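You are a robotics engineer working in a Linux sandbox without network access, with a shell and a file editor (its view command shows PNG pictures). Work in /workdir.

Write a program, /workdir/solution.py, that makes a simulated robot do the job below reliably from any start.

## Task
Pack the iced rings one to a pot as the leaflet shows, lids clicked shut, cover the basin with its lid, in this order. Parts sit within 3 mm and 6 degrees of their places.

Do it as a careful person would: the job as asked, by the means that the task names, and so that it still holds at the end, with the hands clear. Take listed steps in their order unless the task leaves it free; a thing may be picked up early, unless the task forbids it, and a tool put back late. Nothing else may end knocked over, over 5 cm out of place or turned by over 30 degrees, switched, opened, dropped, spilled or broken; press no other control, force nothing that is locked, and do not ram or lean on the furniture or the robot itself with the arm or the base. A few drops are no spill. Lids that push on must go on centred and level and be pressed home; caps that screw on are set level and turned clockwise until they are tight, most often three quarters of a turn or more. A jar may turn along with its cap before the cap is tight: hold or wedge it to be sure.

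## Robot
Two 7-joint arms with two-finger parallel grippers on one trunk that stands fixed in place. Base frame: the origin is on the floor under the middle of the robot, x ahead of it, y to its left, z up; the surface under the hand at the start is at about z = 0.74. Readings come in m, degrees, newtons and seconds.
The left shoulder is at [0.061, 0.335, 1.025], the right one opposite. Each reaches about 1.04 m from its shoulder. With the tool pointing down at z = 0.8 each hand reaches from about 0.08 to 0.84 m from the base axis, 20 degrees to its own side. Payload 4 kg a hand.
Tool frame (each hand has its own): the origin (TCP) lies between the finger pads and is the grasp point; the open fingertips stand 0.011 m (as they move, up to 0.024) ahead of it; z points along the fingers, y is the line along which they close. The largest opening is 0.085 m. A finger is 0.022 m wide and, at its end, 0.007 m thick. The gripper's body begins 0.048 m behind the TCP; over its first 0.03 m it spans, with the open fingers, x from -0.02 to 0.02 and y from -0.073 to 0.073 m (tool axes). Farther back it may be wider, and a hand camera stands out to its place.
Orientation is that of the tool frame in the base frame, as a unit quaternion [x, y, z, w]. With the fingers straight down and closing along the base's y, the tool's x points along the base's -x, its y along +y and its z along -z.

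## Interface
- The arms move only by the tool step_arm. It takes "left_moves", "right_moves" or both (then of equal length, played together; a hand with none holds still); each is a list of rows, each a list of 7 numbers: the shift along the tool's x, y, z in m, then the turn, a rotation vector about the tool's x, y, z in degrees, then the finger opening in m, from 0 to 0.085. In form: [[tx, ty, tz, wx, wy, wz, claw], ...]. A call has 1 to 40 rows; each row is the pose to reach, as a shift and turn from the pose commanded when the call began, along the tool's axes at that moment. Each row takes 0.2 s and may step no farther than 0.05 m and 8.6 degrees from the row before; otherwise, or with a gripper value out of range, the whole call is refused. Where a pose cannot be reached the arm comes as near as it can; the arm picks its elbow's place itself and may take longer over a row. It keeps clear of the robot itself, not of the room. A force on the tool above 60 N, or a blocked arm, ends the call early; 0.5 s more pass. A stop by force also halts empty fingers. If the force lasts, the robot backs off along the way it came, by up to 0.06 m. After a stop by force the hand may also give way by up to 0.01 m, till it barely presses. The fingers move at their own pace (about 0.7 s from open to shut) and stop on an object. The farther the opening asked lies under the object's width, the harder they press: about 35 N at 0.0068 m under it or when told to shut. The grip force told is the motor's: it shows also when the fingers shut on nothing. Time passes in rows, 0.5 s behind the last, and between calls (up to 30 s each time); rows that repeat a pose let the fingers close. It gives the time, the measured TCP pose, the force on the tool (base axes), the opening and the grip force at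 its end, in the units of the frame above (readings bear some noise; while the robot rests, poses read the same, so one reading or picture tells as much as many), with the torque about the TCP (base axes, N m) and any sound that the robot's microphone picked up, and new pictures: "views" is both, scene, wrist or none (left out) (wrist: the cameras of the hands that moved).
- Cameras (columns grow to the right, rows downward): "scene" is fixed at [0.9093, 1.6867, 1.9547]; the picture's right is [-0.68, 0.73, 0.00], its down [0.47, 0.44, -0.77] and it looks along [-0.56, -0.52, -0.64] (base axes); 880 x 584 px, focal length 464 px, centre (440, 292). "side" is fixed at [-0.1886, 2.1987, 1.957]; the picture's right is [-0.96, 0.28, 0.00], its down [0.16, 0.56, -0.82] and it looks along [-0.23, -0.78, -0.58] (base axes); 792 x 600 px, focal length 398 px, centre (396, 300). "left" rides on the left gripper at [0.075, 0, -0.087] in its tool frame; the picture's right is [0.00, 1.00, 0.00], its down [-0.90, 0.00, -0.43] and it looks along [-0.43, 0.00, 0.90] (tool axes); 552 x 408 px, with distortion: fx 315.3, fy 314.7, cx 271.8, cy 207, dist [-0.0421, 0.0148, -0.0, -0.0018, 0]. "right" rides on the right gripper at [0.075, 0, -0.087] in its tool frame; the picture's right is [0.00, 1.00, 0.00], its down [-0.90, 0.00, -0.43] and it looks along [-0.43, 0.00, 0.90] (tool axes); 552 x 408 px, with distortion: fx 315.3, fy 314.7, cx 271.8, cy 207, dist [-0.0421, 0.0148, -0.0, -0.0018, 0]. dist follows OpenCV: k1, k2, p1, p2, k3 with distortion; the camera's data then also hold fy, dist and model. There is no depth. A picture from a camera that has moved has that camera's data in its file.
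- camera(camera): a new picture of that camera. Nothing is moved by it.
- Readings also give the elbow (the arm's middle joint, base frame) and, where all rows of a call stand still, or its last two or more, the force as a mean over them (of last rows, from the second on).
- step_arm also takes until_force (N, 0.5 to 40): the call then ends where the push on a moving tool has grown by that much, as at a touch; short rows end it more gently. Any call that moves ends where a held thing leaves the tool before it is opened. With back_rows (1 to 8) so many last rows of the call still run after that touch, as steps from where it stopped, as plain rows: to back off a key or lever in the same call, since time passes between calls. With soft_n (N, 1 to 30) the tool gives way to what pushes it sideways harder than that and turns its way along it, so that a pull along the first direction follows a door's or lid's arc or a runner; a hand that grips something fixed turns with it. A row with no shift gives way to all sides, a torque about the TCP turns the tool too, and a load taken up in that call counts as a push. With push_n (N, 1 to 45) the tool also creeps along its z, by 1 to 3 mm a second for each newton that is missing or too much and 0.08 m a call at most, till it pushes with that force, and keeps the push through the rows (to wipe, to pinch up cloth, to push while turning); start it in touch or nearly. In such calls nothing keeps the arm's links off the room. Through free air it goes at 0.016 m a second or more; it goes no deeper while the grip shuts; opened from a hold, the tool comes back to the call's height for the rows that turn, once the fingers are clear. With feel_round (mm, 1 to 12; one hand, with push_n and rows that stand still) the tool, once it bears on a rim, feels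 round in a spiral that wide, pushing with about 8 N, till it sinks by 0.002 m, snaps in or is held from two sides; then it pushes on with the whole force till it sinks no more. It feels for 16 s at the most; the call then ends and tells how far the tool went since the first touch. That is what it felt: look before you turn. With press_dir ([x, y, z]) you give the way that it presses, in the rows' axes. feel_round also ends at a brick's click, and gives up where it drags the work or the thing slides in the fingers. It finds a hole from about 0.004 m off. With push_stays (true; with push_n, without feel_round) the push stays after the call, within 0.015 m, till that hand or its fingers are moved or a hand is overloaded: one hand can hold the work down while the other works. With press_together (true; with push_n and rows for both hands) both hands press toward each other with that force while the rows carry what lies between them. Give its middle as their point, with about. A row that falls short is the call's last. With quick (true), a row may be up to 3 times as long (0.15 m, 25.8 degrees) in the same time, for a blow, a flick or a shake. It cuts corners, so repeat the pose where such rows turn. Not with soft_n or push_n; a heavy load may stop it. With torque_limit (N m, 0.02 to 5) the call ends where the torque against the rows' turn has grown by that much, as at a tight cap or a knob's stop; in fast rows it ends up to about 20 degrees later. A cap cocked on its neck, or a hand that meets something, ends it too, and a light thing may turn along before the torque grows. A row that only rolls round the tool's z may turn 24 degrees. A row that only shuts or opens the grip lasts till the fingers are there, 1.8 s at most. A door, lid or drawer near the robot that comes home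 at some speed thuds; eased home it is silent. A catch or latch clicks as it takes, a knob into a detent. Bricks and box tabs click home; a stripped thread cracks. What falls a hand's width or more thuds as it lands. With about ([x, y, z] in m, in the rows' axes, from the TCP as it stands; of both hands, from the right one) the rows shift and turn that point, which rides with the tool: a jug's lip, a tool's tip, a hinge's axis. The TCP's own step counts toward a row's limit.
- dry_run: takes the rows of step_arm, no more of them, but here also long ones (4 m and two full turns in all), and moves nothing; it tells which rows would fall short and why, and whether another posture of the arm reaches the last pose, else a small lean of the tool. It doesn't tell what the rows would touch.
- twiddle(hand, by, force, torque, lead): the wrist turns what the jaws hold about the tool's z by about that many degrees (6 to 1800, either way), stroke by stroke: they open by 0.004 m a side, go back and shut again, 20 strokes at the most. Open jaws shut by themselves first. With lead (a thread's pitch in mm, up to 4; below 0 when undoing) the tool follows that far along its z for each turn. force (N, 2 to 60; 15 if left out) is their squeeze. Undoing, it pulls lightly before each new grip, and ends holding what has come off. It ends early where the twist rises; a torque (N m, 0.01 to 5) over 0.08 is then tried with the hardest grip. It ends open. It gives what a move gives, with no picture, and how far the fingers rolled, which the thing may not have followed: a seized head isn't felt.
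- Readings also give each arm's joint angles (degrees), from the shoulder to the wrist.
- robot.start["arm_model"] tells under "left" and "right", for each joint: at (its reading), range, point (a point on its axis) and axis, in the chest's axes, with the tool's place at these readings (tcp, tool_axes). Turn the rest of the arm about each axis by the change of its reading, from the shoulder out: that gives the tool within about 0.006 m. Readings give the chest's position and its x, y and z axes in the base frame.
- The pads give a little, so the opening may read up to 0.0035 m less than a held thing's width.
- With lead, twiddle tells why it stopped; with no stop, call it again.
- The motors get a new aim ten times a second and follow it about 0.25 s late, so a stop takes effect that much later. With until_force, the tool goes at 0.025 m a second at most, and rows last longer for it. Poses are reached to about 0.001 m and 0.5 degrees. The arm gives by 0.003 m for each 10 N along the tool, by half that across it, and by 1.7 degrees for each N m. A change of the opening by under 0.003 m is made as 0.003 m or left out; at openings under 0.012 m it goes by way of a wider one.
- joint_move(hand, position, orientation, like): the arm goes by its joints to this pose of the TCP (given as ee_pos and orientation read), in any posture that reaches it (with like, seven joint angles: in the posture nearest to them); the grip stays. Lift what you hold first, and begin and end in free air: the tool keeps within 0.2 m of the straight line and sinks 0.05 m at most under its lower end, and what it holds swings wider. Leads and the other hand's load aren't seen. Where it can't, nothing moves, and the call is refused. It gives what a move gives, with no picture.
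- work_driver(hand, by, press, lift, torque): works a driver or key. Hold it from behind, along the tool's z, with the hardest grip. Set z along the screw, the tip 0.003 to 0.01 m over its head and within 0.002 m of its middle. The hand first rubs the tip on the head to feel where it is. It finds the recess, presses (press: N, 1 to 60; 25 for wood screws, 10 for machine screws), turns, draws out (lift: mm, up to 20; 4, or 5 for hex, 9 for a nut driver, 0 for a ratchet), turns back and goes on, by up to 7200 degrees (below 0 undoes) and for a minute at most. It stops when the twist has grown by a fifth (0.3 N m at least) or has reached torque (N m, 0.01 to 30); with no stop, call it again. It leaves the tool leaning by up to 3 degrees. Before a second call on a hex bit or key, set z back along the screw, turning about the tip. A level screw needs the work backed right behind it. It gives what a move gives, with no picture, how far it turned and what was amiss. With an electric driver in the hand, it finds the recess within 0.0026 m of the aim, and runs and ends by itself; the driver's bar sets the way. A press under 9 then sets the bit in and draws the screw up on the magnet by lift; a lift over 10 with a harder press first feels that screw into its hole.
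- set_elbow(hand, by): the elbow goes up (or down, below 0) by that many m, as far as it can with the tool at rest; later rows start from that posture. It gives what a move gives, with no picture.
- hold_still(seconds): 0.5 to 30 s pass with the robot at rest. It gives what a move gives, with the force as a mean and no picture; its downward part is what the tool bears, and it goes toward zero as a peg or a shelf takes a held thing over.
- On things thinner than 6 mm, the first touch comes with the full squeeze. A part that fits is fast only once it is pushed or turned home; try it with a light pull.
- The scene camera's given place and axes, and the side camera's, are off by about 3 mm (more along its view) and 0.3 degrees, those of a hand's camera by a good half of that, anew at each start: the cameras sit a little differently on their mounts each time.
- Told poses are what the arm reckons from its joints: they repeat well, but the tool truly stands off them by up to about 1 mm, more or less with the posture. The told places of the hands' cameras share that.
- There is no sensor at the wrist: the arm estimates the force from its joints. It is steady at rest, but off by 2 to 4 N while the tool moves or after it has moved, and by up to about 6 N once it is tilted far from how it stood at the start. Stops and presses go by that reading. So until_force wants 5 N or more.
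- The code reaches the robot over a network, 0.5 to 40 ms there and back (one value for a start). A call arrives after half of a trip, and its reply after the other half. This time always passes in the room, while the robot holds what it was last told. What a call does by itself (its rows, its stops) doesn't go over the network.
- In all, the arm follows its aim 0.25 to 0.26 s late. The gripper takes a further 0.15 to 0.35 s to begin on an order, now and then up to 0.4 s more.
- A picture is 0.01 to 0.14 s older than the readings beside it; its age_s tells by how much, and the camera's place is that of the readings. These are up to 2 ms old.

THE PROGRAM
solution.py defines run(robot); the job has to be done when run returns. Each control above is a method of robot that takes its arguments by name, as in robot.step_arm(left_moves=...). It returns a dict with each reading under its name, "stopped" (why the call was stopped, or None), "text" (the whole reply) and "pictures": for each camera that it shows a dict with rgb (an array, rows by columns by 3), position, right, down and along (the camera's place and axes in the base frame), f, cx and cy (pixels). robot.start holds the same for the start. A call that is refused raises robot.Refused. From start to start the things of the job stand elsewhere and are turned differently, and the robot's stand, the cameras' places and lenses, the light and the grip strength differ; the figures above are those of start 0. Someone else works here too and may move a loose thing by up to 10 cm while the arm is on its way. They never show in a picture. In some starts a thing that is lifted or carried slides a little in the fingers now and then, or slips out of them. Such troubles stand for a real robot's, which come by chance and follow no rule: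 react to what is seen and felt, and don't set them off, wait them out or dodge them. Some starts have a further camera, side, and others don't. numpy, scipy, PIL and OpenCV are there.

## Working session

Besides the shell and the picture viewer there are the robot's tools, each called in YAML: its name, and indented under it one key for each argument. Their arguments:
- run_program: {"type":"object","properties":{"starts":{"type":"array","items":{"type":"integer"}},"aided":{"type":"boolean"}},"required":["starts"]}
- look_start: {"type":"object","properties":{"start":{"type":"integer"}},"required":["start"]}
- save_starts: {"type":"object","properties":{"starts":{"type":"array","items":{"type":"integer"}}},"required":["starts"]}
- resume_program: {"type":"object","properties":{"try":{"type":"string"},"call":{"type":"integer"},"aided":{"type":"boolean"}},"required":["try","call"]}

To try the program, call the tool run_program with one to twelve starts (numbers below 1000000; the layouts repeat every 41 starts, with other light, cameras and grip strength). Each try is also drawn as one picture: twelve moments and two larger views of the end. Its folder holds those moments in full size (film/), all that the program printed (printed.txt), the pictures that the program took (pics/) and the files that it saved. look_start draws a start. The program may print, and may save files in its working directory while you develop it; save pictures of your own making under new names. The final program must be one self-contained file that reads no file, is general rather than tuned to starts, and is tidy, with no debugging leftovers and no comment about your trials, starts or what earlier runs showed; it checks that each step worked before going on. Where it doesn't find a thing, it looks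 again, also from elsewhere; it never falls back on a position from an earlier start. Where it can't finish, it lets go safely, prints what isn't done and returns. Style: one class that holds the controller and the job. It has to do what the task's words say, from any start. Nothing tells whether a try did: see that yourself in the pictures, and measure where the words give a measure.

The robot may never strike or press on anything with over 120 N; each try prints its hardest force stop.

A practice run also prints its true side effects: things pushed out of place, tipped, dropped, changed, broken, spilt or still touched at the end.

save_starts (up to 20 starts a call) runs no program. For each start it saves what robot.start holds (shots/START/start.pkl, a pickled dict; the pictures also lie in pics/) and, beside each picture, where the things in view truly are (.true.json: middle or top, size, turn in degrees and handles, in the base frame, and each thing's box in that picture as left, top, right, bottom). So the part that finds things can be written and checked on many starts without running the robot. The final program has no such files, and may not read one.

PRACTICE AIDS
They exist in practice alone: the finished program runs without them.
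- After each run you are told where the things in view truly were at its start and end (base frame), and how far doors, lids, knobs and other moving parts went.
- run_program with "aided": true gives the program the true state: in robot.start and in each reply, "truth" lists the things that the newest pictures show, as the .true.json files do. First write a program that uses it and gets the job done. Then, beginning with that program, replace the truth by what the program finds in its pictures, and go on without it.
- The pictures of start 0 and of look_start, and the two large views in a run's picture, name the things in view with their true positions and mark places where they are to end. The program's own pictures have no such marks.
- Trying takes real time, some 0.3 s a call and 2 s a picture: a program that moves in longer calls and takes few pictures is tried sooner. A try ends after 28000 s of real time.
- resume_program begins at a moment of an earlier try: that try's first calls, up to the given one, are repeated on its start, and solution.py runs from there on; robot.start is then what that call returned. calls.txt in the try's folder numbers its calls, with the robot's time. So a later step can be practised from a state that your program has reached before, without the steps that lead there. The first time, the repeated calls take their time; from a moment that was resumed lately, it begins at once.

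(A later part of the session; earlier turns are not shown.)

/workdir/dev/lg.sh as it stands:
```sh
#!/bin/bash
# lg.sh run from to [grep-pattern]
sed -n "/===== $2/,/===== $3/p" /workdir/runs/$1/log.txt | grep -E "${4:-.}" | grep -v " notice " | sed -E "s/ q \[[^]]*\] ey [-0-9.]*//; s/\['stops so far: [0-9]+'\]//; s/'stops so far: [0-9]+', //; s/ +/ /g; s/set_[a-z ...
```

run_program:
  starts: [36,37,38,39,54,55,56,57,58,59,60,61]
  aided: false

```text
start 36: the program ran to its end; ended at 1072 s after 371 calls; force stops 0; side effects: none; picture: runs/025_start36/film.png
truly, at the start (base frame, m): filling board middle [0.78, 0.091, 0.748], turned -90.0 degrees; biscuit pot middle [0.514, -0.166, 0.756], turned -83.0 degrees; iced ring middle [0.609, 0.428, 0.75], turned 125.0 degrees; biscuit pot middle [0.524, -0.251, 0.756], turned -83.0 degrees; iced ring middle [0.729, 0.439, 0.75], turned 175.0 degrees; biscuit pot middle [0.512, -0.343, 0.756], turned 82.0 degrees; iced ring middle [0.652, 0.458, 0.75], turned -135.0 degrees; biscuit pot middle [0.592, -0.156, 0.756], turned -83.0 degrees; iced ring middle [0.602, 0.349, 0.75], turned -85.0 degrees; biscuit pot middle [0.603, -0.242, 0.756], turned -83.0 degrees; iced ring middle [0.694, 0.488, 0.75], turned -35.0 degrees; biscuit pot middle [0.603, -0.341, 0.756], turned 129.0 degrees; iced ring middle [0.644, 0.379, 0.75], turned 15.0 degrees; flavour sign middle [0.822, -0.215, 0.774], turned -83.0 degrees; pot lid middle [0.671, -0.147, 0.752], turned -83.0 degrees; pot lid middle [0.681, -0.232, 0.752], turned -83.0 degrees
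truly, at the end (base frame, m): filling board middle [0.78, 0.091, 0.748], turned -90.0 degrees; biscuit pot middle [0.729, 0.172, 0.759], turned -63.0 degrees; iced ring middle [0.73, 0.091, 0.758], turned 17.0 degrees; biscuit pot middle [0.73, 0.092, 0.759], turned -58.0 degrees; iced ring middle [0.81, 0.091, 0.758], turned 145.0 degrees; biscuit pot middle [0.73, 0.012, 0.759], turned 127.0 degrees; iced ring middle [0.729, 0.171, 0.758], turned -92.0 degrees; biscuit pot middle [0.81, 0.092, 0.759], turned -73.0 degrees; iced ring middle [0.81, 0.011, 0.758], turned -34.0 degrees; biscuit pot middle [0.809, 0.172, 0.759], turned -62.0 degrees; iced ring middle [0.808, 0.173, 0.758], turned -105.0 degrees; biscuit pot middle [0.81, 0.011, 0.759], turned 149.0 degrees; iced ring middle [0.729, 0.012, 0.758], turned 2.0 degrees; flavour sign middle [0.858, 0.092, 0.777], turned -90.0 degrees; pot lid middle [0.729, 0.172, 0.775], turned -83.0 degrees; pot lid middle [0.809, 0.172, 0.775], turned -65.0 degrees
set pot 2: the pot is not where it was
shut pot 6: the load has left the fingers
The job is done.

start 37: the program ran to its end; ended at 1284 s after 434 calls; force stops 0; side effects: none; picture: runs/025_start37/film.png
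truly, at the start (base frame, m): filling board middle [0.623, -0.024, 0.748], turned -91.0 degrees; biscuit pot middle [0.377, -0.261, 0.756], turned -90.0 degrees; iced ring middle [0.565, 0.393, 0.75], turned 19.0 degrees; biscuit pot middle [0.378, -0.347, 0.756], turned -90.0 degrees; iced ring middle [0.542, 0.275, 0.75], turned 69.0 degrees; biscuit pot middle [0.378, -0.433, 0.756], turned -90.0 degrees; iced ring middle [0.582, 0.343, 0.75], turned 119.0 degrees; biscuit pot middle [0.456, -0.261, 0.756], turned -90.0 degrees; iced ring middle [0.492, 0.423, 0.75], turned 169.0 degrees; biscuit pot middle [0.457, -0.347, 0.756], turned -90.0 degrees; iced ring middle [0.599, 0.294, 0.75], turned -141.0 degrees; biscuit pot middle [0.457, -0.433, 0.756], turned -90.0 degrees; iced ring middle [0.508, 0.373, 0.75], turned -91.0 degrees; flavour sign middle [0.678, -0.346, 0.774], turned -90.0 degrees; pot lid middle [0.535, -0.26, 0.752], turned -90.0 degrees; pot lid middle [0.536, -0.346, 0.752], turned -90.0 degrees
truly, at the end (base frame, m): filling board middle [0.623, -0.024, 0.748], turned -91.0 degrees; biscuit pot middle [0.574, 0.058, 0.759], turned -131.0 degrees; iced ring middle [0.572, -0.023, 0.758], turned 12.0 degrees; biscuit pot middle [0.572, -0.023, 0.759], turned -130.0 degrees; iced ring middle [0.653, -0.024, 0.758], turned 131.0 degrees; biscuit pot middle [0.571, -0.103, 0.759], turned 29.0 degrees; iced ring middle [0.574, 0.059, 0.758], turned 104.0 degrees; biscuit pot middle [0.655, 0.055, 0.759], turned -40.0 degrees; iced ring middle [0.651, -0.105, 0.758], turned 166.0 degrees; biscuit pot middle [0.652, -0.104, 0.759], turned -71.0 degrees; iced ring middle [0.654, 0.056, 0.758], turned -126.0 degrees; biscuit pot middle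 [0.653, -0.024, 0.759], turned -106.0 degrees; iced ring middle [0.572, -0.104, 0.758], turned -147.0 degrees; flavour sign middle [0.702, -0.025, 0.777], turned -91.0 degrees; pot lid middle [0.652, -0.104, 0.775], turned -92.0 degrees; pot lid middle [0.652, -0.023, 0.775], turned -31.0 degrees
set pot 1: the pot is not where it was
fill pot 3: the load has left the fingers
fill pot 3: something is in the way at the ring
cover the basin: the basin lid does not sink into its seat
The job is done.

start 38: the program ran to its end; ended at 1002 s after 351 calls; force stops 0; side effects: none; picture: runs/025_start38/film.png
truly, at the start (base frame, m): filling board middle [0.666, 0.059, 0.748], turned -91.0 degrees; biscuit pot middle [0.429, -0.179, 0.756], turned -86.0 degrees; iced ring middle [0.554, 0.479, 0.75], turned 21.0 degrees; biscuit pot middle [0.436, -0.265, 0.756], turned -86.0 degrees; iced ring middle [0.536, 0.36, 0.75], turned 71.0 degrees; biscuit pot middle [0.442, -0.351, 0.756], turned -86.0 degrees; iced ring middle [0.573, 0.43, 0.75], turned 121.0 degrees; biscuit pot middle [0.504, -0.188, 0.756], turned -155.0 degrees; iced ring middle [0.479, 0.505, 0.75], turned 171.0 degrees; biscuit pot middle [0.514, -0.259, 0.756], turned -86.0 degrees; iced ring middle [0.592, 0.382, 0.75], turned -139.0 degrees; biscuit pot middle [0.521, -0.345, 0.756], turned -86.0 degrees; iced ring middle [0.498, 0.457, 0.75], turned -89.0 degrees; flavour sign middle [0.735, -0.243, 0.774], turned -86.0 degrees; pot lid middle [0.587, -0.168, 0.752], turned -86.0 degrees; pot lid middle [0.593, -0.253, 0.752], turned -86.0 degrees
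truly, at the end (base frame, m): filling board middle [0.666, 0.059, 0.748], turned -91.0 degrees; biscuit pot middle [0.617, 0.139, 0.759], turned -27.0 degrees; iced ring middle [0.617, 0.059, 0.758], turned 1.0 degrees; biscuit pot middle [0.616, 0.06, 0.759], turned -107.0 degrees; iced ring middle [0.697, 0.057, 0.758], turned 131.0 degrees; biscuit pot middle [0.614, -0.02, 0.759], turned -25.0 degrees; iced ring middle [0.617, 0.138, 0.758], turned 84.0 degrees; biscuit pot middle [0.697, 0.058, 0.759], turned -156.0 degrees; iced ring middle [0.697, -0.022, 0.758], turned 92.0 degrees; biscuit pot middle [0.696, -0.022, 0.759], turned -67.0 degrees; iced ring middle [0.697, 0.138, 0.758], turned -121.0 degrees; biscuit pot middle [0.697, 0.138, 0.759], turned -46.0 degrees; iced ring middle [0.613, -0.02, 0.758], turned -136.0 degrees; flavour sign middle [0.744, 0.058, 0.777], turned -91.0 degrees; pot lid middle [0.696, -0.021, 0.775], turned -87.0 degrees; pot lid middle [0.697, 0.138, 0.774], turned -59.0 degrees
The job is done.

start 39: the program ran to its end; ended at 1033 s after 354 calls; force stops 0; side effects: none; picture: runs/025_start39/film.png
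truly, at the start (base frame, m): filling board middle [0.673, -0.02, 0.748], turned -90.0 degrees; biscuit pot middle [0.437, -0.274, 0.756], turned 96.0 degrees; iced ring middle [0.589, 0.345, 0.75], turned -26.0 degrees; biscuit pot middle [0.427, -0.355, 0.756], turned -89.0 degrees; iced ring middle [0.49, 0.278, 0.75], turned 24.0 degrees; biscuit pot middle [0.428, -0.441, 0.756], turned -89.0 degrees; iced ring middle [0.567, 0.299, 0.75], turned 74.0 degrees; biscuit pot middle [0.504, -0.268, 0.756], turned -89.0 degrees; iced ring middle [0.558, 0.418, 0.75], turned 124.0 degrees; biscuit pot middle [0.506, -0.354, 0.756], turned -89.0 degrees; iced ring middle [0.544, 0.252, 0.75], turned 174.0 degrees; biscuit pot middle [0.507, -0.44, 0.756], turned -89.0 degrees; iced ring middle [0.535, 0.371, 0.75], turned -136.0 degrees; flavour sign middle [0.727, -0.35, 0.774], turned -89.0 degrees; pot lid middle [0.583, -0.266, 0.752], turned -89.0 degrees; pot lid middle [0.585, -0.352, 0.752], turned -89.0 degrees
truly, at the end (base frame, m): filling board middle [0.673, -0.02, 0.748], turned -90.0 degrees; biscuit pot middle [0.624, 0.06, 0.759], turned 174.0 degrees; iced ring middle [0.621, -0.019, 0.758], turned -67.0 degrees; biscuit pot middle [0.623, -0.1, 0.759], turned -120.0 degrees; iced ring middle [0.703, -0.021, 0.758], turned -38.0 degrees; biscuit pot middle [0.623, -0.019, 0.759], turned -19.0 degrees; iced ring middle [0.623, 0.06, 0.758], turned 38.0 degrees; biscuit pot middle [0.703, -0.02, 0.759], turned -49.0 degrees; iced ring middle [0.702, -0.1, 0.758], turned 5.0 degrees; biscuit pot middle [0.703, -0.1, 0.759], turned -90.0 degrees; iced ring middle [0.704, 0.06, 0.758], turned -123.0 degrees; biscuit pot middle [0.704, 0.059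, 0.759], turned -48.0 degrees; iced ring middle [0.623, -0.101, 0.758], turned -153.0 degrees; flavour sign middle [0.751, -0.02, 0.777], turned -90.0 degrees; pot lid middle [0.624, 0.06, 0.775], turned -79.0 degrees; pot lid middle [0.703, -0.02, 0.775], turned -63.0 degrees
The job is done.

start 54: the program ran to its end; ended at 1120 s after 387 calls; force stops 0; side effects: none; picture: runs/025_start54/film.png
truly, at the start (base frame, m): filling board middle [0.665, -0.015, 0.748], turned -90.0 degrees; biscuit pot middle [0.435, -0.248, 0.756], turned -90.0 degrees; iced ring middle [0.581, 0.353, 0.75], turned 8.0 degrees; biscuit pot middle [0.412, -0.336, 0.756], turned 10.0 degrees; iced ring middle [0.535, 0.242, 0.75], turned 58.0 degrees; biscuit pot middle [0.414, -0.436, 0.756], turned 82.0 degrees; iced ring middle [0.588, 0.301, 0.75], turned 108.0 degrees; biscuit pot middle [0.514, -0.247, 0.756], turned -90.0 degrees; iced ring middle [0.515, 0.397, 0.75], turned 158.0 degrees; biscuit pot middle [0.514, -0.333, 0.756], turned -90.0 degrees; iced ring middle [0.595, 0.25, 0.75], turned -152.0 degrees; biscuit pot middle [0.515, -0.419, 0.756], turned -90.0 degrees; iced ring middle [0.521, 0.345, 0.75], turned -102.0 degrees; flavour sign middle [0.735, -0.332, 0.774], turned -90.0 degrees; pot lid middle [0.593, -0.247, 0.752], turned -90.0 degrees; pot lid middle [0.593, -0.333, 0.752], turned -90.0 degrees
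truly, at the end (base frame, m): filling board middle [0.665, -0.015, 0.748], turned -90.0 degrees; biscuit pot middle [0.614, 0.065, 0.759], turned -90.0 degrees; iced ring middle [0.614, -0.014, 0.758], turned 14.0 degrees; biscuit pot middle [0.615, -0.096, 0.759], turned 24.0 degrees; iced ring middle [0.695, -0.016, 0.758], turned 39.0 degrees; biscuit pot middle [0.615, -0.014, 0.759], turned 133.0 degrees; iced ring middle [0.614, 0.064, 0.758], turned 104.0 degrees; biscuit pot middle [0.695, 0.065, 0.759], turned -90.0 degrees; biscuit pot middle [0.695, -0.015, 0.759], turned -80.0 degrees; iced ring middle [0.694, 0.066, 0.758], turned -113.0 degrees; biscuit pot middle [0.695, -0.095, 0.759], turned -46.0 degrees; iced ring middle [0.614, -0.095, 0.758], turned -145.0 degrees; flavour sign middle [0.741, -0.015, 0.777], turned -90.0 degrees; pot lid middle [0.695, -0.096, 0.775], turned -90.0 degrees; pot lid middle [0.695, -0.016, 0.775], turned -62.0 degrees; pot lid middle [0.614, 0.065, 0.775], turned -19.0 degrees
set pot 1: the pot is not where it was
set pot 6: the load has left the fingers
set the sign up: the sign does not stand in its slot
The job is done.

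start 55: the program ran to its end; ended at 1147 s after 380 calls; force stops 0; side effects: none; picture: runs/025_start55/film.png
truly, at the start (base frame, m): filling board middle [0.628, 0.135, 0.748], turned -89.0 degrees; biscuit pot middle [0.369, -0.143, 0.756], turned -16.0 degrees; iced ring middle [0.408, 0.484, 0.75], turned 94.0 degrees; biscuit pot middle [0.354, -0.226, 0.756], turned 167.0 degrees; iced ring middle [0.517, 0.432, 0.75], turned 144.0 degrees; biscuit pot middle [0.361, -0.328, 0.756], turned -96.0 degrees; iced ring middle [0.46, 0.488, 0.75], turned -166.0 degrees; biscuit pot middle [0.457, -0.165, 0.756], turned -96.0 degrees; iced ring middle [0.361, 0.42, 0.75], turned -116.0 degrees; biscuit pot middle [0.449, -0.25, 0.756], turned -96.0 degrees; iced ring middle [0.512, 0.492, 0.75], turned -66.0 degrees; biscuit pot middle [0.44, -0.336, 0.756], turned -96.0 degrees; iced ring middle [0.413, 0.424, 0.75], turned -16.0 degrees; flavour sign middle [0.668, -0.272, 0.774], turned -96.0 degrees; pot lid middle [0.536, -0.173, 0.752], turned -96.0 degrees; pot lid middle [0.527, -0.258, 0.752], turned -96.0 degrees
truly, at the end (base frame, m): filling board middle [0.628, 0.135, 0.748], turned -89.0 degrees; biscuit pot middle [0.577, 0.214, 0.759], turned 5.0 degrees; iced ring middle [0.579, 0.133, 0.758], turned 18.0 degrees; biscuit pot middle [0.578, 0.134, 0.759], turned 119.0 degrees; iced ring middle [0.658, 0.136, 0.758], turned 155.0 degrees; biscuit pot middle [0.579, 0.054, 0.759], turned 15.0 degrees; iced ring middle [0.577, 0.214, 0.758], turned 124.0 degrees; biscuit pot middle [0.656, 0.216, 0.759], turned -74.0 degrees; iced ring middle [0.661, 0.057, 0.758], turned 114.0 degrees; biscuit pot middle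 [0.659, 0.135, 0.759], turned -62.0 degrees; iced ring middle [0.657, 0.217, 0.758], turned -114.0 degrees; biscuit pot middle [0.66, 0.055, 0.759], turned -14.0 degrees; iced ring middle [0.579, 0.054, 0.758], turned 7.0 degrees; flavour sign middle [0.707, 0.137, 0.777], turned -89.0 degrees; pot lid middle [0.659, 0.135, 0.774], turned -84.0 degrees; pot lid middle [0.576, 0.213, 0.775], turned -30.0 degrees
cover the basin: the basin lid does not sink into its seat
cover the basin: the basin lid is not where it was
The job is done.

start 56: the program ran to its end; ended at 1028 s after 357 calls; force stops 0; side effects: none; picture: runs/025_start56/film.png
truly, at the start (base frame, m): filling board middle [0.776, 0.107, 0.748], turned -89.0 degrees; biscuit pot middle [0.513, -0.187, 0.756], turned -27.0 degrees; iced ring middle [0.628, 0.451, 0.75], turned 149.0 degrees; biscuit pot middle [0.52, -0.265, 0.756], turned -79.0 degrees; iced ring middle [0.732, 0.51, 0.75], turned -161.0 degrees; biscuit pot middle [0.54, -0.36, 0.756], turned -84.0 degrees; iced ring middle [0.654, 0.496, 0.75], turned -111.0 degrees; biscuit pot middle [0.601, -0.181, 0.756], turned -84.0 degrees; iced ring middle [0.653, 0.376, 0.75], turned -61.0 degrees; biscuit pot middle [0.61, -0.267, 0.756], turned -84.0 degrees; iced ring middle [0.681, 0.541, 0.75], turned -11.0 degrees; biscuit pot middle [0.615, -0.338, 0.756], turned 19.0 degrees; iced ring middle [0.679, 0.42, 0.75], turned 39.0 degrees; flavour sign middle [0.829, -0.244, 0.774], turned -84.0 degrees; pot lid middle [0.679, -0.173, 0.752], turned -84.0 degrees; pot lid middle [0.688, -0.259, 0.752], turned -84.0 degrees
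truly, at the end (base frame, m): filling board middle [0.776, 0.107, 0.748], turned -89.0 degrees; biscuit pot middle [0.808, 0.027, 0.759], turned -26.0 degrees; iced ring middle [0.725, 0.108, 0.758], turned 162.0 degrees; biscuit pot middle [0.805, 0.108, 0.759], turned -58.0 degrees; iced ring middle [0.804, 0.109, 0.758], turned 146.0 degrees; biscuit pot middle [0.725, 0.186, 0.759], turned -41.0 degrees; iced ring middle [0.725, 0.186, 0.758], turned -85.0 degrees; biscuit pot middle [0.803, 0.188, 0.759], turned -72.0 degrees; biscuit pot middle [0.725, 0.106, 0.759], turned -73.0 degrees; iced ring middle [0.803, 0.188, 0.758], turned -115.0 degrees; biscuit pot middle [0.727, 0.026, 0.759], turned 50.0 degrees; flavour sign middle [0.852, 0.109, 0.777], turned -89.0 degrees; pot lid middle [0.808, 0.027, 0.775], turned -93.0 degrees; pot lid middle [0.803, 0.188, 0.775], turned -65.0 degrees; pot lid middle [0.725, 0.106, 0.774], turned -34.0 degrees; pot lid middle [0.725, 0.187, 0.775], turned -71.0 degrees
set the sign up: the sign does not stand in its slot
The job is done.

start 57: the program ran to its end; ended at 1139 s after 397 calls; force stops 0; side effects: none; picture: runs/025_start57/film.png
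truly, at the start (base frame, m): filling board middle [0.72, 0.096, 0.748], turned -93.0 degrees; biscuit pot middle [0.453, -0.142, 0.756], turned 55.0 degrees; iced ring middle [0.541, 0.432, 0.75], turned 128.0 degrees; biscuit pot middle [0.475, -0.225, 0.756], turned -91.0 degrees; iced ring middle [0.66, 0.449, 0.75], turned 178.0 degrees; biscuit pot middle [0.473, -0.311, 0.756], turned -91.0 degrees; iced ring middle [0.582, 0.464, 0.75], turned -132.0 degrees; biscuit pot middle [0.556, -0.141, 0.756], turned -91.0 degrees; iced ring middle [0.537, 0.352, 0.75], turned -82.0 degrees; biscuit pot middle [0.554, -0.226, 0.756], turned -91.0 degrees; iced ring middle [0.623, 0.496, 0.75], turned -32.0 degrees; biscuit pot middle [0.552, -0.312, 0.756], turned -91.0 degrees; iced ring middle [0.578, 0.384, 0.75], turned 18.0 degrees; flavour sign middle [0.775, -0.231, 0.774], turned -91.0 degrees; pot lid middle [0.635, -0.142, 0.752], turned -91.0 degrees; pot lid middle [0.633, -0.228, 0.752], turned -91.0 degrees
truly, at the end (base frame, m): filling board middle [0.721, 0.096, 0.748], turned -93.0 degrees; biscuit pot middle [0.675, 0.179, 0.759], turned 91.0 degrees; iced ring middle [0.671, 0.097, 0.758], turned 18.0 degrees; biscuit pot middle [0.671, 0.098, 0.759], turned -69.0 degrees; iced ring middle [0.75, 0.094, 0.758], turned 141.0 degrees; biscuit pot middle [0.666, 0.019, 0.759], turned -104.0 degrees; iced ring middle [0.676, 0.179, 0.758], turned -92.0 degrees; biscuit pot middle [0.754, 0.174, 0.759], turned -73.0 degrees; iced ring middle [0.747, 0.015, 0.758], turned -115.0 degrees; biscuit pot middle [0.75, 0.094, 0.759], turned -65.0 degrees; iced ring middle [0.754, 0.176, 0.758], turned -106.0 degrees; biscuit pot middle [0.747, 0.014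, 0.759], turned -63.0 degrees; iced ring middle [0.665, 0.019, 0.758], turned 3.0 degrees; flavour sign middle [0.799, 0.092, 0.777], turned -93.0 degrees; pot lid middle [0.747, 0.014, 0.775], turned -95.0 degrees; pot lid middle [0.754, 0.174, 0.775], turned -64.0 degrees
set pot 5: the pot is not where it was
set pot 5: the pot does not sit in its place
cover the basin: the basin lid does not sink into its seat
The job is done.

start 58: the program ran to its end; ended at 1047 s after 365 calls; force stops 0; side effects: none; picture: runs/025_start58/film.png
truly, at the start (base frame, m): filling board middle [0.672, 0.032, 0.748], turned -92.0 degrees; biscuit pot middle [0.418, -0.192, 0.756], turned -90.0 degrees; iced ring middle [0.635, 0.409, 0.75], turned 5.0 degrees; biscuit pot middle [0.395, -0.304, 0.756], turned -19.0 degrees; iced ring middle [0.585, 0.3, 0.75], turned 55.0 degrees; biscuit pot middle [0.419, -0.389, 0.756], turned 49.0 degrees; iced ring middle [0.64, 0.357, 0.75], turned 105.0 degrees; biscuit pot middle [0.497, -0.192, 0.756], turned -90.0 degrees; iced ring middle [0.57, 0.455, 0.75], turned 155.0 degrees; biscuit pot middle [0.498, -0.278, 0.756], turned -90.0 degrees; iced ring middle [0.645, 0.305, 0.75], turned -155.0 degrees; biscuit pot middle [0.498, -0.364, 0.756], turned -90.0 degrees; iced ring middle [0.575, 0.403, 0.75], turned -105.0 degrees; flavour sign middle [0.719, -0.277, 0.774], turned -90.0 degrees; pot lid middle [0.576, -0.192, 0.752], turned -90.0 degrees; pot lid middle [0.577, -0.278, 0.752], turned -90.0 degrees
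truly, at the end (base frame, m): filling board middle [0.672, 0.032, 0.748], turned -92.0 degrees; biscuit pot middle [0.626, 0.114, 0.759], turned -122.0 degrees; iced ring middle [0.623, 0.032, 0.758], turned 6.0 degrees; biscuit pot middle [0.619, -0.046, 0.759], turned -61.0 degrees; iced ring middle [0.702, 0.03, 0.758], turned 52.0 degrees; biscuit pot middle [0.622, 0.034, 0.759], turned 97.0 degrees; iced ring middle [0.625, 0.114, 0.758], turned 75.0 degrees; biscuit pot middle [0.705, 0.11, 0.759], turned -72.0 degrees; iced ring middle [0.698, -0.05, 0.758], turned 79.0 degrees; biscuit pot middle [0.7, -0.05, 0.759], turned -42.0 degrees; iced ring middle [0.705, 0.11, 0.758], turned -119.0 degrees; biscuit pot middle [0.701, 0.03, 0.759], turned -32.0 degrees; iced ring middle [0.618, -0.047, 0.758], turned -145.0 degrees; flavour sign middle [0.75, 0.029, 0.777], turned -92.0 degrees; pot lid middle [0.7, -0.05, 0.774], turned -93.0 degrees; pot lid middle [0.705, 0.111, 0.775], turned -62.0 degrees
shut pot 6: the load has left the fingers
The job is done.

start 59: the program ran to its end; ended at 1139 s after 392 calls; force stops 0; side effects: none; picture: runs/025_start59/film.png
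truly, at the start (base frame, m): filling board middle [0.765, 0.035, 0.748], turned -90.0 degrees; biscuit pot middle [0.517, -0.195, 0.756], turned -89.0 degrees; iced ring middle [0.663, 0.332, 0.75], turned -106.0 degrees; biscuit pot middle [0.518, -0.281, 0.756], turned -89.0 degrees; iced ring middle [0.58, 0.419, 0.75], turned -56.0 degrees; biscuit pot middle [0.495, -0.37, 0.756], turned 29.0 degrees; iced ring middle [0.613, 0.347, 0.75], turned -6.0 degrees; biscuit pot middle [0.596, -0.194, 0.756], turned -89.0 degrees; iced ring middle [0.73, 0.376, 0.75], turned 44.0 degrees; biscuit pot middle [0.597, -0.28, 0.756], turned -89.0 degrees; iced ring middle [0.563, 0.361, 0.75], turned 94.0 degrees; biscuit pot middle [0.597, -0.355, 0.756], turned 95.0 degrees; iced ring middle [0.68, 0.39, 0.75], turned 144.0 degrees; flavour sign middle [0.818, -0.278, 0.774], turned -89.0 degrees; pot lid middle [0.675, -0.193, 0.752], turned -89.0 degrees; pot lid middle [0.676, -0.279, 0.752], turned -89.0 degrees
truly, at the end (base frame, m): filling board middle [0.765, 0.035, 0.748], turned -90.0 degrees; biscuit pot middle [0.795, 0.036, 0.759], turned -79.0 degrees; iced ring middle [0.714, 0.035, 0.758], turned -64.0 degrees; biscuit pot middle [0.714, 0.034, 0.759], turned -67.0 degrees; iced ring middle [0.795, 0.036, 0.758], turned -88.0 degrees; biscuit pot middle [0.714, -0.045, 0.759], turned 29.0 degrees; iced ring middle [0.714, 0.114, 0.758], turned 30.0 degrees; biscuit pot middle [0.794, -0.045, 0.759], turned -89.0 degrees; iced ring middle [0.793, -0.047, 0.758], turned 5.0 degrees; biscuit pot middle [0.715, 0.114, 0.759], turned -69.0 degrees; iced ring middle [0.795, 0.116, 0.758], turned 117.0 degrees; biscuit pot middle [0.794, 0.116, 0.759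], turned 124.0 degrees; flavour sign middle [0.843, 0.035, 0.777], turned -90.0 degrees; pot lid middle [0.794, -0.045, 0.775], turned -90.0 degrees; pot lid middle [0.795, 0.036, 0.775], turned -69.0 degrees; pot lid middle [0.714, 0.034, 0.775], turned -28.0 degrees
set pot 3: the pot is not where it was
cover the basin: the basin lid does not sink into its seat
The job is done.

start 60: the program ran to its end; ended at 1021 s after 354 calls; force stops 0; side effects: none; picture: runs/025_start60/film.png
truly, at the start (base frame, m): filling board middle [0.726, -0.058, 0.748], turned -90.0 degrees; biscuit pot middle [0.481, -0.286, 0.756], turned -92.0 degrees; iced ring middle [0.715, 0.297, 0.75], turned -87.0 degrees; biscuit pot middle [0.479, -0.372, 0.756], turned -92.0 degrees; iced ring middle [0.608, 0.351, 0.75], turned -37.0 degrees; biscuit pot middle [0.461, -0.472, 0.756], turned -42.0 degrees; iced ring middle [0.663, 0.294, 0.75], turned 13.0 degrees; biscuit pot middle [0.56, -0.288, 0.756], turned -92.0 degrees; iced ring middle [0.764, 0.359, 0.75], turned 63.0 degrees; biscuit pot middle [0.558, -0.374, 0.756], turned -92.0 degrees; iced ring middle [0.611, 0.291, 0.75], turned 113.0 degrees; biscuit pot middle [0.555, -0.46, 0.756], turned -92.0 degrees; iced ring middle [0.712, 0.357, 0.75], turned 163.0 degrees; pot lid middle [0.639, -0.29, 0.752], turned -92.0 degrees; pot lid middle [0.637, -0.376, 0.752], turned -92.0 degrees; pot lid middle [0.634, -0.462, 0.752], turned -92.0 degrees
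truly, at the end (base frame, m): filling board middle [0.726, -0.058, 0.748], turned -90.0 degrees; biscuit pot middle [0.676, 0.022, 0.759], turned -101.0 degrees; iced ring middle [0.675, -0.057, 0.758], turned -75.0 degrees; biscuit pot middle [0.676, -0.057, 0.759], turned -101.0 degrees; biscuit pot middle [0.675, -0.137, 0.759], turned -24.0 degrees; iced ring middle [0.675, 0.022, 0.758], turned 18.0 degrees; biscuit pot middle [0.755, -0.137, 0.759], turned -82.0 degrees; biscuit pot middle [0.756, -0.058, 0.759], turned -72.0 degrees; iced ring middle [0.755, 0.024, 0.758], turned 112.0 degrees; biscuit pot middle [0.756, 0.023, 0.759], turned -53.0 degrees; iced ring middle [0.675, -0.137, 0.758], turned 69.0 degrees; flavour sign middle [0.804, -0.058, 0.777], turned -90.0 degrees; pot lid middle [0.676, 0.022, 0.774], turned -82.0 degrees; pot lid middle [0.756, -0.058, 0.774], turned -73.0 degrees; pot lid middle [0.676, -0.057, 0.775], turned -21.0 degrees; pot lid middle [0.755, -0.137, 0.775], turned 11.0 degrees
The job is done.

start 61: the program ran to its end; ended at 1074 s after 368 calls; force stops 0; side effects: none; picture: runs/025_start61/film.png
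truly, at the start (base frame, m): filling board middle [0.776, 0.004, 0.748], turned -90.0 degrees; biscuit pot middle [0.51, -0.265, 0.756], turned -87.0 degrees; iced ring middle [0.66, 0.329, 0.75], turned -118.0 degrees; biscuit pot middle [0.514, -0.351, 0.756], turned -87.0 degrees; iced ring middle [0.597, 0.431, 0.75], turned -68.0 degrees; biscuit pot middle [0.519, -0.437, 0.756], turned -87.0 degrees; iced ring middle [0.614, 0.354, 0.75], turned -18.0 degrees; biscuit pot middle [0.589, -0.261, 0.756], turned -87.0 degrees; iced ring middle [0.734, 0.357, 0.75], turned 32.0 degrees; biscuit pot middle [0.593, -0.347, 0.756], turned -87.0 degrees; iced ring middle [0.568, 0.379, 0.75], turned 82.0 degrees; biscuit pot middle [0.598, -0.433, 0.756], turned -87.0 degrees; iced ring middle [0.688, 0.382, 0.75], turned 132.0 degrees; flavour sign middle [0.814, -0.336, 0.774], turned -87.0 degrees; pot lid middle [0.668, -0.257, 0.752], turned -87.0 degrees; pot lid middle [0.672, -0.343, 0.752], turned -87.0 degrees
truly, at the end (base frame, m): filling board middle [0.776, 0.004, 0.748], turned -90.0 degrees; biscuit pot middle [0.805, -0.077, 0.759], turned -87.0 degrees; iced ring middle [0.726, 0.003, 0.758], turned -74.0 degrees; biscuit pot middle [0.727, 0.084, 0.759], turned -68.0 degrees; iced ring middle [0.806, 0.006, 0.758], turned -180.0 degrees; biscuit pot middle [0.806, 0.004, 0.759], turned -56.0 degrees; iced ring middle [0.727, 0.083, 0.758], turned -94.0 degrees; biscuit pot middle [0.806, 0.084, 0.759], turned -67.0 degrees; iced ring middle [0.804, -0.078, 0.758], turned 0.0 degrees; biscuit pot middle [0.725, 0.004, 0.759], turned -87.0 degrees; iced ring middle [0.807, 0.084, 0.758], turned 115.0 degrees; biscuit pot middle [0.726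, -0.077, 0.759], turned -57.0 degrees; iced ring middle [0.726, -0.078, 0.758], turned 77.0 degrees; flavour sign middle [0.852, 0.003, 0.777], turned -90.0 degrees; pot lid middle [0.727, 0.083, 0.775], turned -88.0 degrees; pot lid middle [0.805, 0.004, 0.775], turned -56.0 degrees
set pot 1: the pot is not where it was
set the sign up: the sign does not stand in its slot
The job is done.
```

```bash
cd /workdir; for s in 37 55 57 59; do echo "--- $s"; W=170 dev/lg.sh 025_start$s "cover the" "clear" "fit|lower|!!!!|peer|release" | head -24; done
```

```text
--- 37
 fit BASIN spot ok sup 1.00 sh 1.00 [0.5445 0.364 0.7975] y107.9 d [ 0.2 -0.2 1.1] 
 fit COVER spot ok sup 1.00 sh 1.00 [ 0.407 -0.0145 0.7451] y89.9 d [-0.1 -0.2 0.7] 
 fit COVER still_there ok sup 1.00 sh 0.82 [ 0.4077 -0.0142 0.7444] y89.9 d [0.7 0.3 0. ] 
1193.7 l take>lower n29 p [ 0.4043 -0.0126 0.825 ] y-30 pi24 e [-0.3 -0.1 -0.4] 0.2 F [0.1, -0.6, 0.2] w 0.0447 0.0 
 fit COVER take ok sup 1.00 sh 0.65 [ 0.4076 -0.0142 0.7444] y89.9 d [-0. 0.1 0. ] 
1196.4 l take>seize>lower n11 p [ 0.4045 -0.0129 0.8002] y-30 pi24 e [-0.1 -0.5 -0.2] 0.3 F [-1.1, -1.2, 0.4] w 0.0447 0.1 
1205.9 l peer_past>travel n7 p [0.5002 0.4053 0.8981] y-12 pi24 e [-0. -0.1 -0.8] 0.0 F [0.7, -1.7, -1.1] w 0.0265 36.0 
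 fit BASIN still_there ok sup 1.00 sh 0.40 [0.5449 0.3645 0.7964] y107.9 d [0.4 0.4 0. ] 
1210.2 l lower n9 p [0.5417 0.3653 0.8608] y-12 pi24 e [ 0.3 -0.1 1.1] 0.4 F [0.8, -1.3, 2.7] w 0.0265 36.0 
1211.9 l lower n14 p [0.5416 0.3654 0.8608] y-12 pi24 e [ 0.2 0. 13.1] 0.5 F [1.2, -1.6, 1.8] w 0.0265 35.9 ["stopped in row 6 (left hand): the force on the tool changed 
!!!! RuntimeError('the basin lid does not sink into its seat')
1222.0 l recover>put_back>lower n25 p [ 0.404 -0.0137 0.8032] y-30 pi24 e [-0.2 -0.8 2.5] 0.3 F [1.0, -0.4, 1.3] w 0.026 35.6 ["stopped in row 23 (left hand): the force o
1223.7 l recover>put_back>release n3 p [ 0.4039 -0.0137 0.8031] y-30 pi24 e [-0.1 0. -0.1] 0.1 F [0.7, -0.4, 0.0] w 0.0447 0.1 
1225.6 l recover>put_back>release>rise n7 p [ 0.4039 -0.0133 0.8481] y-30 pi24 e [-0.1 0.4 -0.1] 0.1 F [2.5, 0.5, 0.7] w 0.0447 0.0 
 fit BASIN see_knob ok sup 1.00 sh 1.00 [0.5446 0.3641 0.7964] y107.9 d [-0.3 -0.3 0. ] 
 fit COVER_ASKEW see_knob NO sup 0.25 sh 1.00 [0.5399 0.3585 0.7954] y107.9 d [-4.9 -6. 0. ] 
 fit COVER_ASKEW see_knob ok sup 1.00 sh 1.00 [0.5441 0.4313 0.7954] y107.9 d [-0.7 -0.7 0. ] 
 fit COVER_ASKEW see_knob ok sup 1.00 sh 1.00 [0.5234 0.3371 0.7954] y107.9 d [-0.4 -0.3 0. ] 
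 fit COVER_ASKEW see_knob NO sup 0.42 sh 1.00 [0.4832 0.2871 0.7954] y107.9 d [-1.6 0.6 0. ] 
 fit BASIN spot ok sup 1.00 sh 1.00 [0.5444 0.3644 0.7972] y107.8 d [-0.5 1.4 0.8] 
 fit COVER spot ok sup 1.00 sh 1.00 [ 0.4036 -0.0135 0.7451] y96.0 d [0.4 0.7 0.7] 
 fit COVER still_there ok sup 0.97 sh 0.79 [ 0.404 -0.0135 0.7444] y96.0 d [-3.7 0.8 0. ] 
1255.8 l take>lower n29 p [ 0.4044 -0.0129 0.8259] y-30 pi24 e [-0.2 -0.4 0.5] 0.3 F [0.3, -2.0, -0.3] w 0.0447 0.1 
 fit COVER take ok sup 1.00 sh 0.63 [ 0.4036 -0.0133 0.7444] y96.0 d [-4.1 1. 0. ] 
--- 55
 fit BASIN spot ok sup 1.00 sh 1.00 [0.4361 0.4557 0.7967] y4.3 d [0.1 1. 0.3] 
 fit COVER spot ok sup 1.00 sh 1.00 [0.4085 0.0849 0.7447] y89.9 d [-0. -0.6 0.3] 
 fit COVER still_there ok sup 0.95 sh 0.76 [0.41 0.0848 0.7444] y89.9 d [ 1.5 -0.1 0. ] 
1034.8 l take>lower n29 p [0.4071 0.0878 0.8254] y-45 pi24 e [-0.4 0.4 0. ] 0.3 F [0.0, 0.7, 0.6] w 0.0453 0.0 
 fit COVER take ok sup 0.94 sh 0.62 [0.4096 0.0853 0.7444] y90.0 d [-0.4 0.4 0. ] 
1037.6 l take>seize>lower n11 p [0.4069 0.0876 0.8005] y-45 pi24 e [-0.2 -0.2 0.1] 0.2 F [-2.1, 1.1, 0.9] w 0.0453 0.0 
1047.2 l peer_past>travel n7 p [0.3936 0.4132 0.8982] y49 pi24 e [ 0. 0.1 -0.2] 0.0 F [-0.7, 1.2, -1.4] w 0.0255 34.7 
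 fit BASIN still_there ok sup 1.00 sh 0.35 [0.435 0.4549 0.7964] y4.3 d [-1.2 -0.8 0. ] 
1051.5 l lower n9 p [0.4329 0.4525 0.8596] y49 pi24 e [ 0.3 0.2 -0.2] 0.2 F [-1.0, 1.6, -0.5] w 0.0255 34.4 
1053.6 l lower n14 p [0.4323 0.4528 0.855 ] y50 pi24 e [-0.3 0.5 7.2] 0.4 F [-2.2, 1.6, 1.2] w 0.0255 34.8 ["stopped in row 8 (left hand): the force on the tool changed b
!!!! RuntimeError('the basin lid does not sink into its seat')
1065.3 l recover>put_back>lower n25 p [0.4062 0.0878 0.8008] y-45 pi24 e [-0.7 0.3 0. ] 0.5 F [0.1, 1.5, 2.1] w 0.0255 35.6 
1067.4 l recover>put_back>release n4 p [0.4062 0.0877 0.8009] y-45 pi24 e [ 0. -0.1 0.1] 0.0 F [-0.7, 1.1, 1.3] w 0.0456 0.0 
1069.3 l recover>put_back>release>rise n7 p [0.4067 0.0876 0.8459] y-45 pi24 e [ 0.5 -0.2 0.1] 0.0 F [-1.0, 0.9, 0.5] w 0.0456 0.0 
 fit BASIN see_knob ok sup 1.00 sh 1.00 [0.4354 0.4556 0.7964] y4.4 d [0.4 0.7 0. ] 
 fit COVER_ASKEW see_knob NO sup 0.21 sh 1.00 [0.4306 0.4556 0.7954] y4.3 d [-4.3 0.7 0. ] 
 fit COVER_ASKEW see_knob ok sup 0.79 sh 1.00 [0.3666 0.4752 0.7954] y4.3 d [-0.8 0.8 0. ] 
 fit COVER_ASKEW see_knob ok sup 0.88 sh 1.00 [0.4528 0.4331 0.7954] y4.3 d [ 1.3 -0.8 0. ] 
 fit COVER_ASKEW see_knob ok sup 0.54 sh 1.00 [0.4063 0.3741 0.7954] y4.3 d [-0.1 0.2 0. ] 
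1090.6 l uncover>take>lower n10 p [0.4053 0.3734 0.875 ] y34 pi8 e [-0.1 -0.1 -0.2] 0.3 F [-2.0, 1.2, -0.8] w 0.0453 0.1 
 fit COVER_ASKEW take NO sup 0.17 sh 1.00 [0.4023 0.3744 0.7954] y4.3 d [-4. 0.3 0. ] 
!!!! RuntimeError('the basin lid is not where it was')
 fit BASIN see_knob ok sup 1.00 sh 1.00 [0.4352 0.4557 0.7964] y4.4 d [0.3 0.9 0. ] 
 fit COVER_ASKEW see_knob NO sup 0.17 sh 1.00 [0.4289 0.453 0.7954] y4.3 d [-6.1 -1.8 0. ] 
--- 57
 fit BASIN spot ok sup 1.00 sh 1.00 [0.5813 0.4231 0.7963] y38.1 d [ 1.1 -0.1 -0.1] 
 fit COVER spot ok sup 1.00 sh 1.00 [0.5098 0.0841 0.7448] y90.0 d [ 0.7 -0.3 0.4] 
 fit COVER still_there ok sup 1.00 sh 0.70 [0.5108 0.0839 0.7444] y90.0 d [ 1. -0.2 0. ] 
1047.4 l take>lower n29 p [0.5099 0.0878 0.8249] y-75 pi24 e [ 0.1 0.5 -0.5] 0.2 F [-0.3, 1.3, 1.2] w 0.0452 0.1 
 fit COVER take ok sup 1.00 sh 0.55 [0.5108 0.084 0.7444] y90.0 d [0.1 0.1 0. ] 
1050.2 l take>seize>lower n11 p [0.5097 0.0878 0.8003] y-75 pi24 e [-0.2 0.4 -0.1] 0.2 F [0.0, 2.0, 1.6] w 0.0452 0.0 
1061.8 l peer_past>travel n8 p [0.4996 0.4396 0.8993] y53 pi24 e [-0.1 -0.3 0. ] 0.2 F [0.4, 3.1, 0.2] w 0.0257 28.1 
 fit BASIN still_there ok sup 1.00 sh 0.29 [0.5813 0.4227 0.7964] y38.1 d [ 0. -0.4 0. ] 
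1066.3 l lower n9 p [0.5788 0.4196 0.8606] y54 pi24 e [-0.3 -0.1 0.6] 0.2 F [-0.2, 3.2, 0.6] w 0.0257 28.1 
1068.6 l lower n14 p [0.5793 0.4196 0.8556] y53 pi24 e [ 0.2 -0.1 7.6] 0.3 F [-0.4, 2.8, 1.5] w 0.0257 28.0 ["stopped in row 9 (left hand): the force on the tool changed 
!!!! RuntimeError('the basin lid does not sink into its seat')
1080.8 l recover>put_back>lower n24 p [0.5097 0.0875 0.8023] y-75 pi24 e [-0.1 -0.1 1.3] 0.2 F [-0.2, 1.4, 1.2] w 0.0257 28.2 
1082.1 l recover>put_back>release n4 p [0.5099 0.088 0.8023] y-75 pi24 e [0.2 0.5 0. ] 0.0 F [-0.6, 1.5, 1.7] w 0.0449 0.1 
1084.0 l recover>put_back>release>rise n7 p [0.5101 0.0882 0.8468] y-75 pi24 e [ 0.3 0.5 -0.5] 0.0 F [-0.8, 2.6, 2.2] w 0.0449 0.2 
 fit BASIN see_knob ok sup 1.00 sh 1.00 [0.5815 0.4227 0.7964] y38.2 d [0.2 0. 0. ] 
 fit COVER_ASKEW see_knob NO sup 0.19 sh 1.00 [0.5771 0.4203 0.7954] y38.1 d [-4.3 -2.4 0. ] 
 fit COVER_ASKEW see_knob ok sup 0.96 sh 1.00 [0.513 0.4037 0.7954] y38.1 d [-0.8 0.5 0. ] 
 fit COVER_ASKEW see_knob NO sup 0.42 sh 1.00 [0.6323 0.4231 0.7954] y38.1 d [-1.6 -4.1 0. ] 
 fit COVER_ASKEW see_knob ok sup 0.92 sh 1.00 [0.6073 0.4172 0.7954] y38.1 d [0.5 0.5 0. ] 
 fit BASIN spot ok sup 1.00 sh 1.00 [0.5818 0.4228 0.7966] y38.2 d [0.5 0.1 0.2] 
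 fit COVER spot ok sup 1.00 sh 1.00 [0.5113 0.0855 0.7447] y90.5 d [0.5 0.1 0.3] 
 fit COVER still_there ok sup 1.00 sh 0.76 [0.5116 0.0852 0.7444] y90.5 d [0.9 1.2 0. ] 
1111.9 l take>lower n29 p [0.5077 0.0839 0.8261] y15 pi24 e [0.4 0.9 0.7] 0.3 F [-1.0, 3.2, 1.3] w 0.0449 0.1 
 fit COVER take ok sup 1.00 sh 0.65 [0.5117 0.0847 0.7444] y90.5 d [1. 0.8 0. ] 
--- 59
 fit BASIN spot ok sup 1.00 sh 1.00 [0.6457 0.3681 0.7973] y164.0 d [0.3 1.4 0.9] 
 fit COVER spot ok sup 1.00 sh 1.00 [0.5582 0.0347 0.7447] y90.0 d [-0.3 0.7 0.3] 
 fit COVER still_there ok sup 0.95 sh 0.79 [0.5593 0.0349 0.7444] y90.0 d [1.1 0.2 0. ] 
1049.9 l take>lower n29 p [0.5563 0.0381 0.8252] y-45 pi24 e [-0.5 0.7 -0.2] 0.4 F [1.4, -0.1, 0.0] w 0.0448 0.2 
 fit COVER take ok sup 1.00 sh 0.63 [0.5592 0.0349 0.7444] y90.0 d [-0.1 -0. 0. ] 
1052.7 l take>seize>lower n11 p [0.5563 0.0371 0.7997] y-45 pi24 e [-0.4 -0.3 -0.7] 0.4 F [0.8, -0.6, 0.1] w 0.0448 0.0 
1061.8 l peer_past>travel n8 p [0.5832 0.3467 0.8974] y29 pi24 e [ 0.1 -0.1 -0.4] 0.2 F [1.1, -0.9, -1.9] w 0.0255 29.8 
 fit BASIN still_there ok sup 1.00 sh 0.35 [0.6454 0.3677 0.7964] y164.1 d [-0.4 -0.4 0. ] 
1066.1 l lower n9 p [0.6425 0.3658 0.8592] y29 pi24 e [ 0.1 0.1 -0.5] 0.2 F [1.0, -1.0, -0.3] w 0.0255 29.5 
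1068.6 l lower n14 p [0.6432 0.3649 0.8546] y29 pi24 e [ 0.8 -0.8 6.9] 0.2 F [0.4, -0.4, -0.7] w 0.0255 30.1 ["stopped in row 10 (left hand): the force on the tool change
!!!! RuntimeError('the basin lid does not sink into its seat')
1078.5 l recover>put_back>lower n25 p [0.5556 0.0379 0.8035] y-45 pi24 e [-1. 0.6 2.8] 0.3 F [1.7, -0.4, -0.3] w 0.0255 29.4 ["stopped in row 23 (left hand): the force on
1080.4 l recover>put_back>release n3 p [0.5556 0.0377 0.8035] y-45 pi24 e [ 0. -0.2 0. ] 0.2 F [0.6, -0.6, -0.4] w 0.0448 0.2 
1082.3 l recover>put_back>release>rise n7 p [0.5556 0.0379 0.8487] y-45 pi24 e [0. 0.1 0.2] 0.1 F [0.1, 0.2, -0.7] w 0.0448 0.0 
 fit BASIN see_knob ok sup 1.00 sh 1.00 [0.6456 0.368 0.7964] y164.0 d [0.2 0.3 0. ] 
 fit COVER_ASKEW see_knob NO sup 0.25 sh 1.00 [0.6474 0.3743 0.7954] y164.1 d [2. 6.6 0. ] 
 fit COVER_ASKEW see_knob ok sup 0.96 sh 1.00 [0.6274 0.3966 0.7954] y164.1 d [-0. 0.4 0. ] 
 fit COVER_ASKEW see_knob NO sup 0.40 sh 1.00 [0.7047 0.3511 0.7954] y164.1 d [-0.7 -0.1 0. ] 
 fit COVER_ASKEW see_knob ok sup 0.52 sh 1.00 [0.6856 0.3161 0.7954] y164.1 d [-9.3 5.4 0. ] 
 fit BASIN spot ok sup 1.00 sh 1.00 [0.6455 0.3682 0.7974] y164.0 d [0.1 0.5 1. ] 
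 fit COVER spot ok sup 1.00 sh 1.00 [0.5578 0.035 0.7447] y89.7 d [-0. 0.1 0.3] 
 fit COVER still_there ok sup 0.97 sh 0.77 [0.5586 0.0347 0.7444] y89.7 d [-0.6 -0.2 0. ] 
1110.7 l take>lower n29 p [0.5566 0.037 0.8255] y-45 pi24 e [-0.2 -0.4 0.1] 0.2 F [0.0, 0.4, 0.7] w 0.0448 0.0 
 fit COVER take ok sup 1.00 sh 0.63 [0.5585 0.0346 0.7444] y89.7 d [-0.8 -0.3 0. ] 
```

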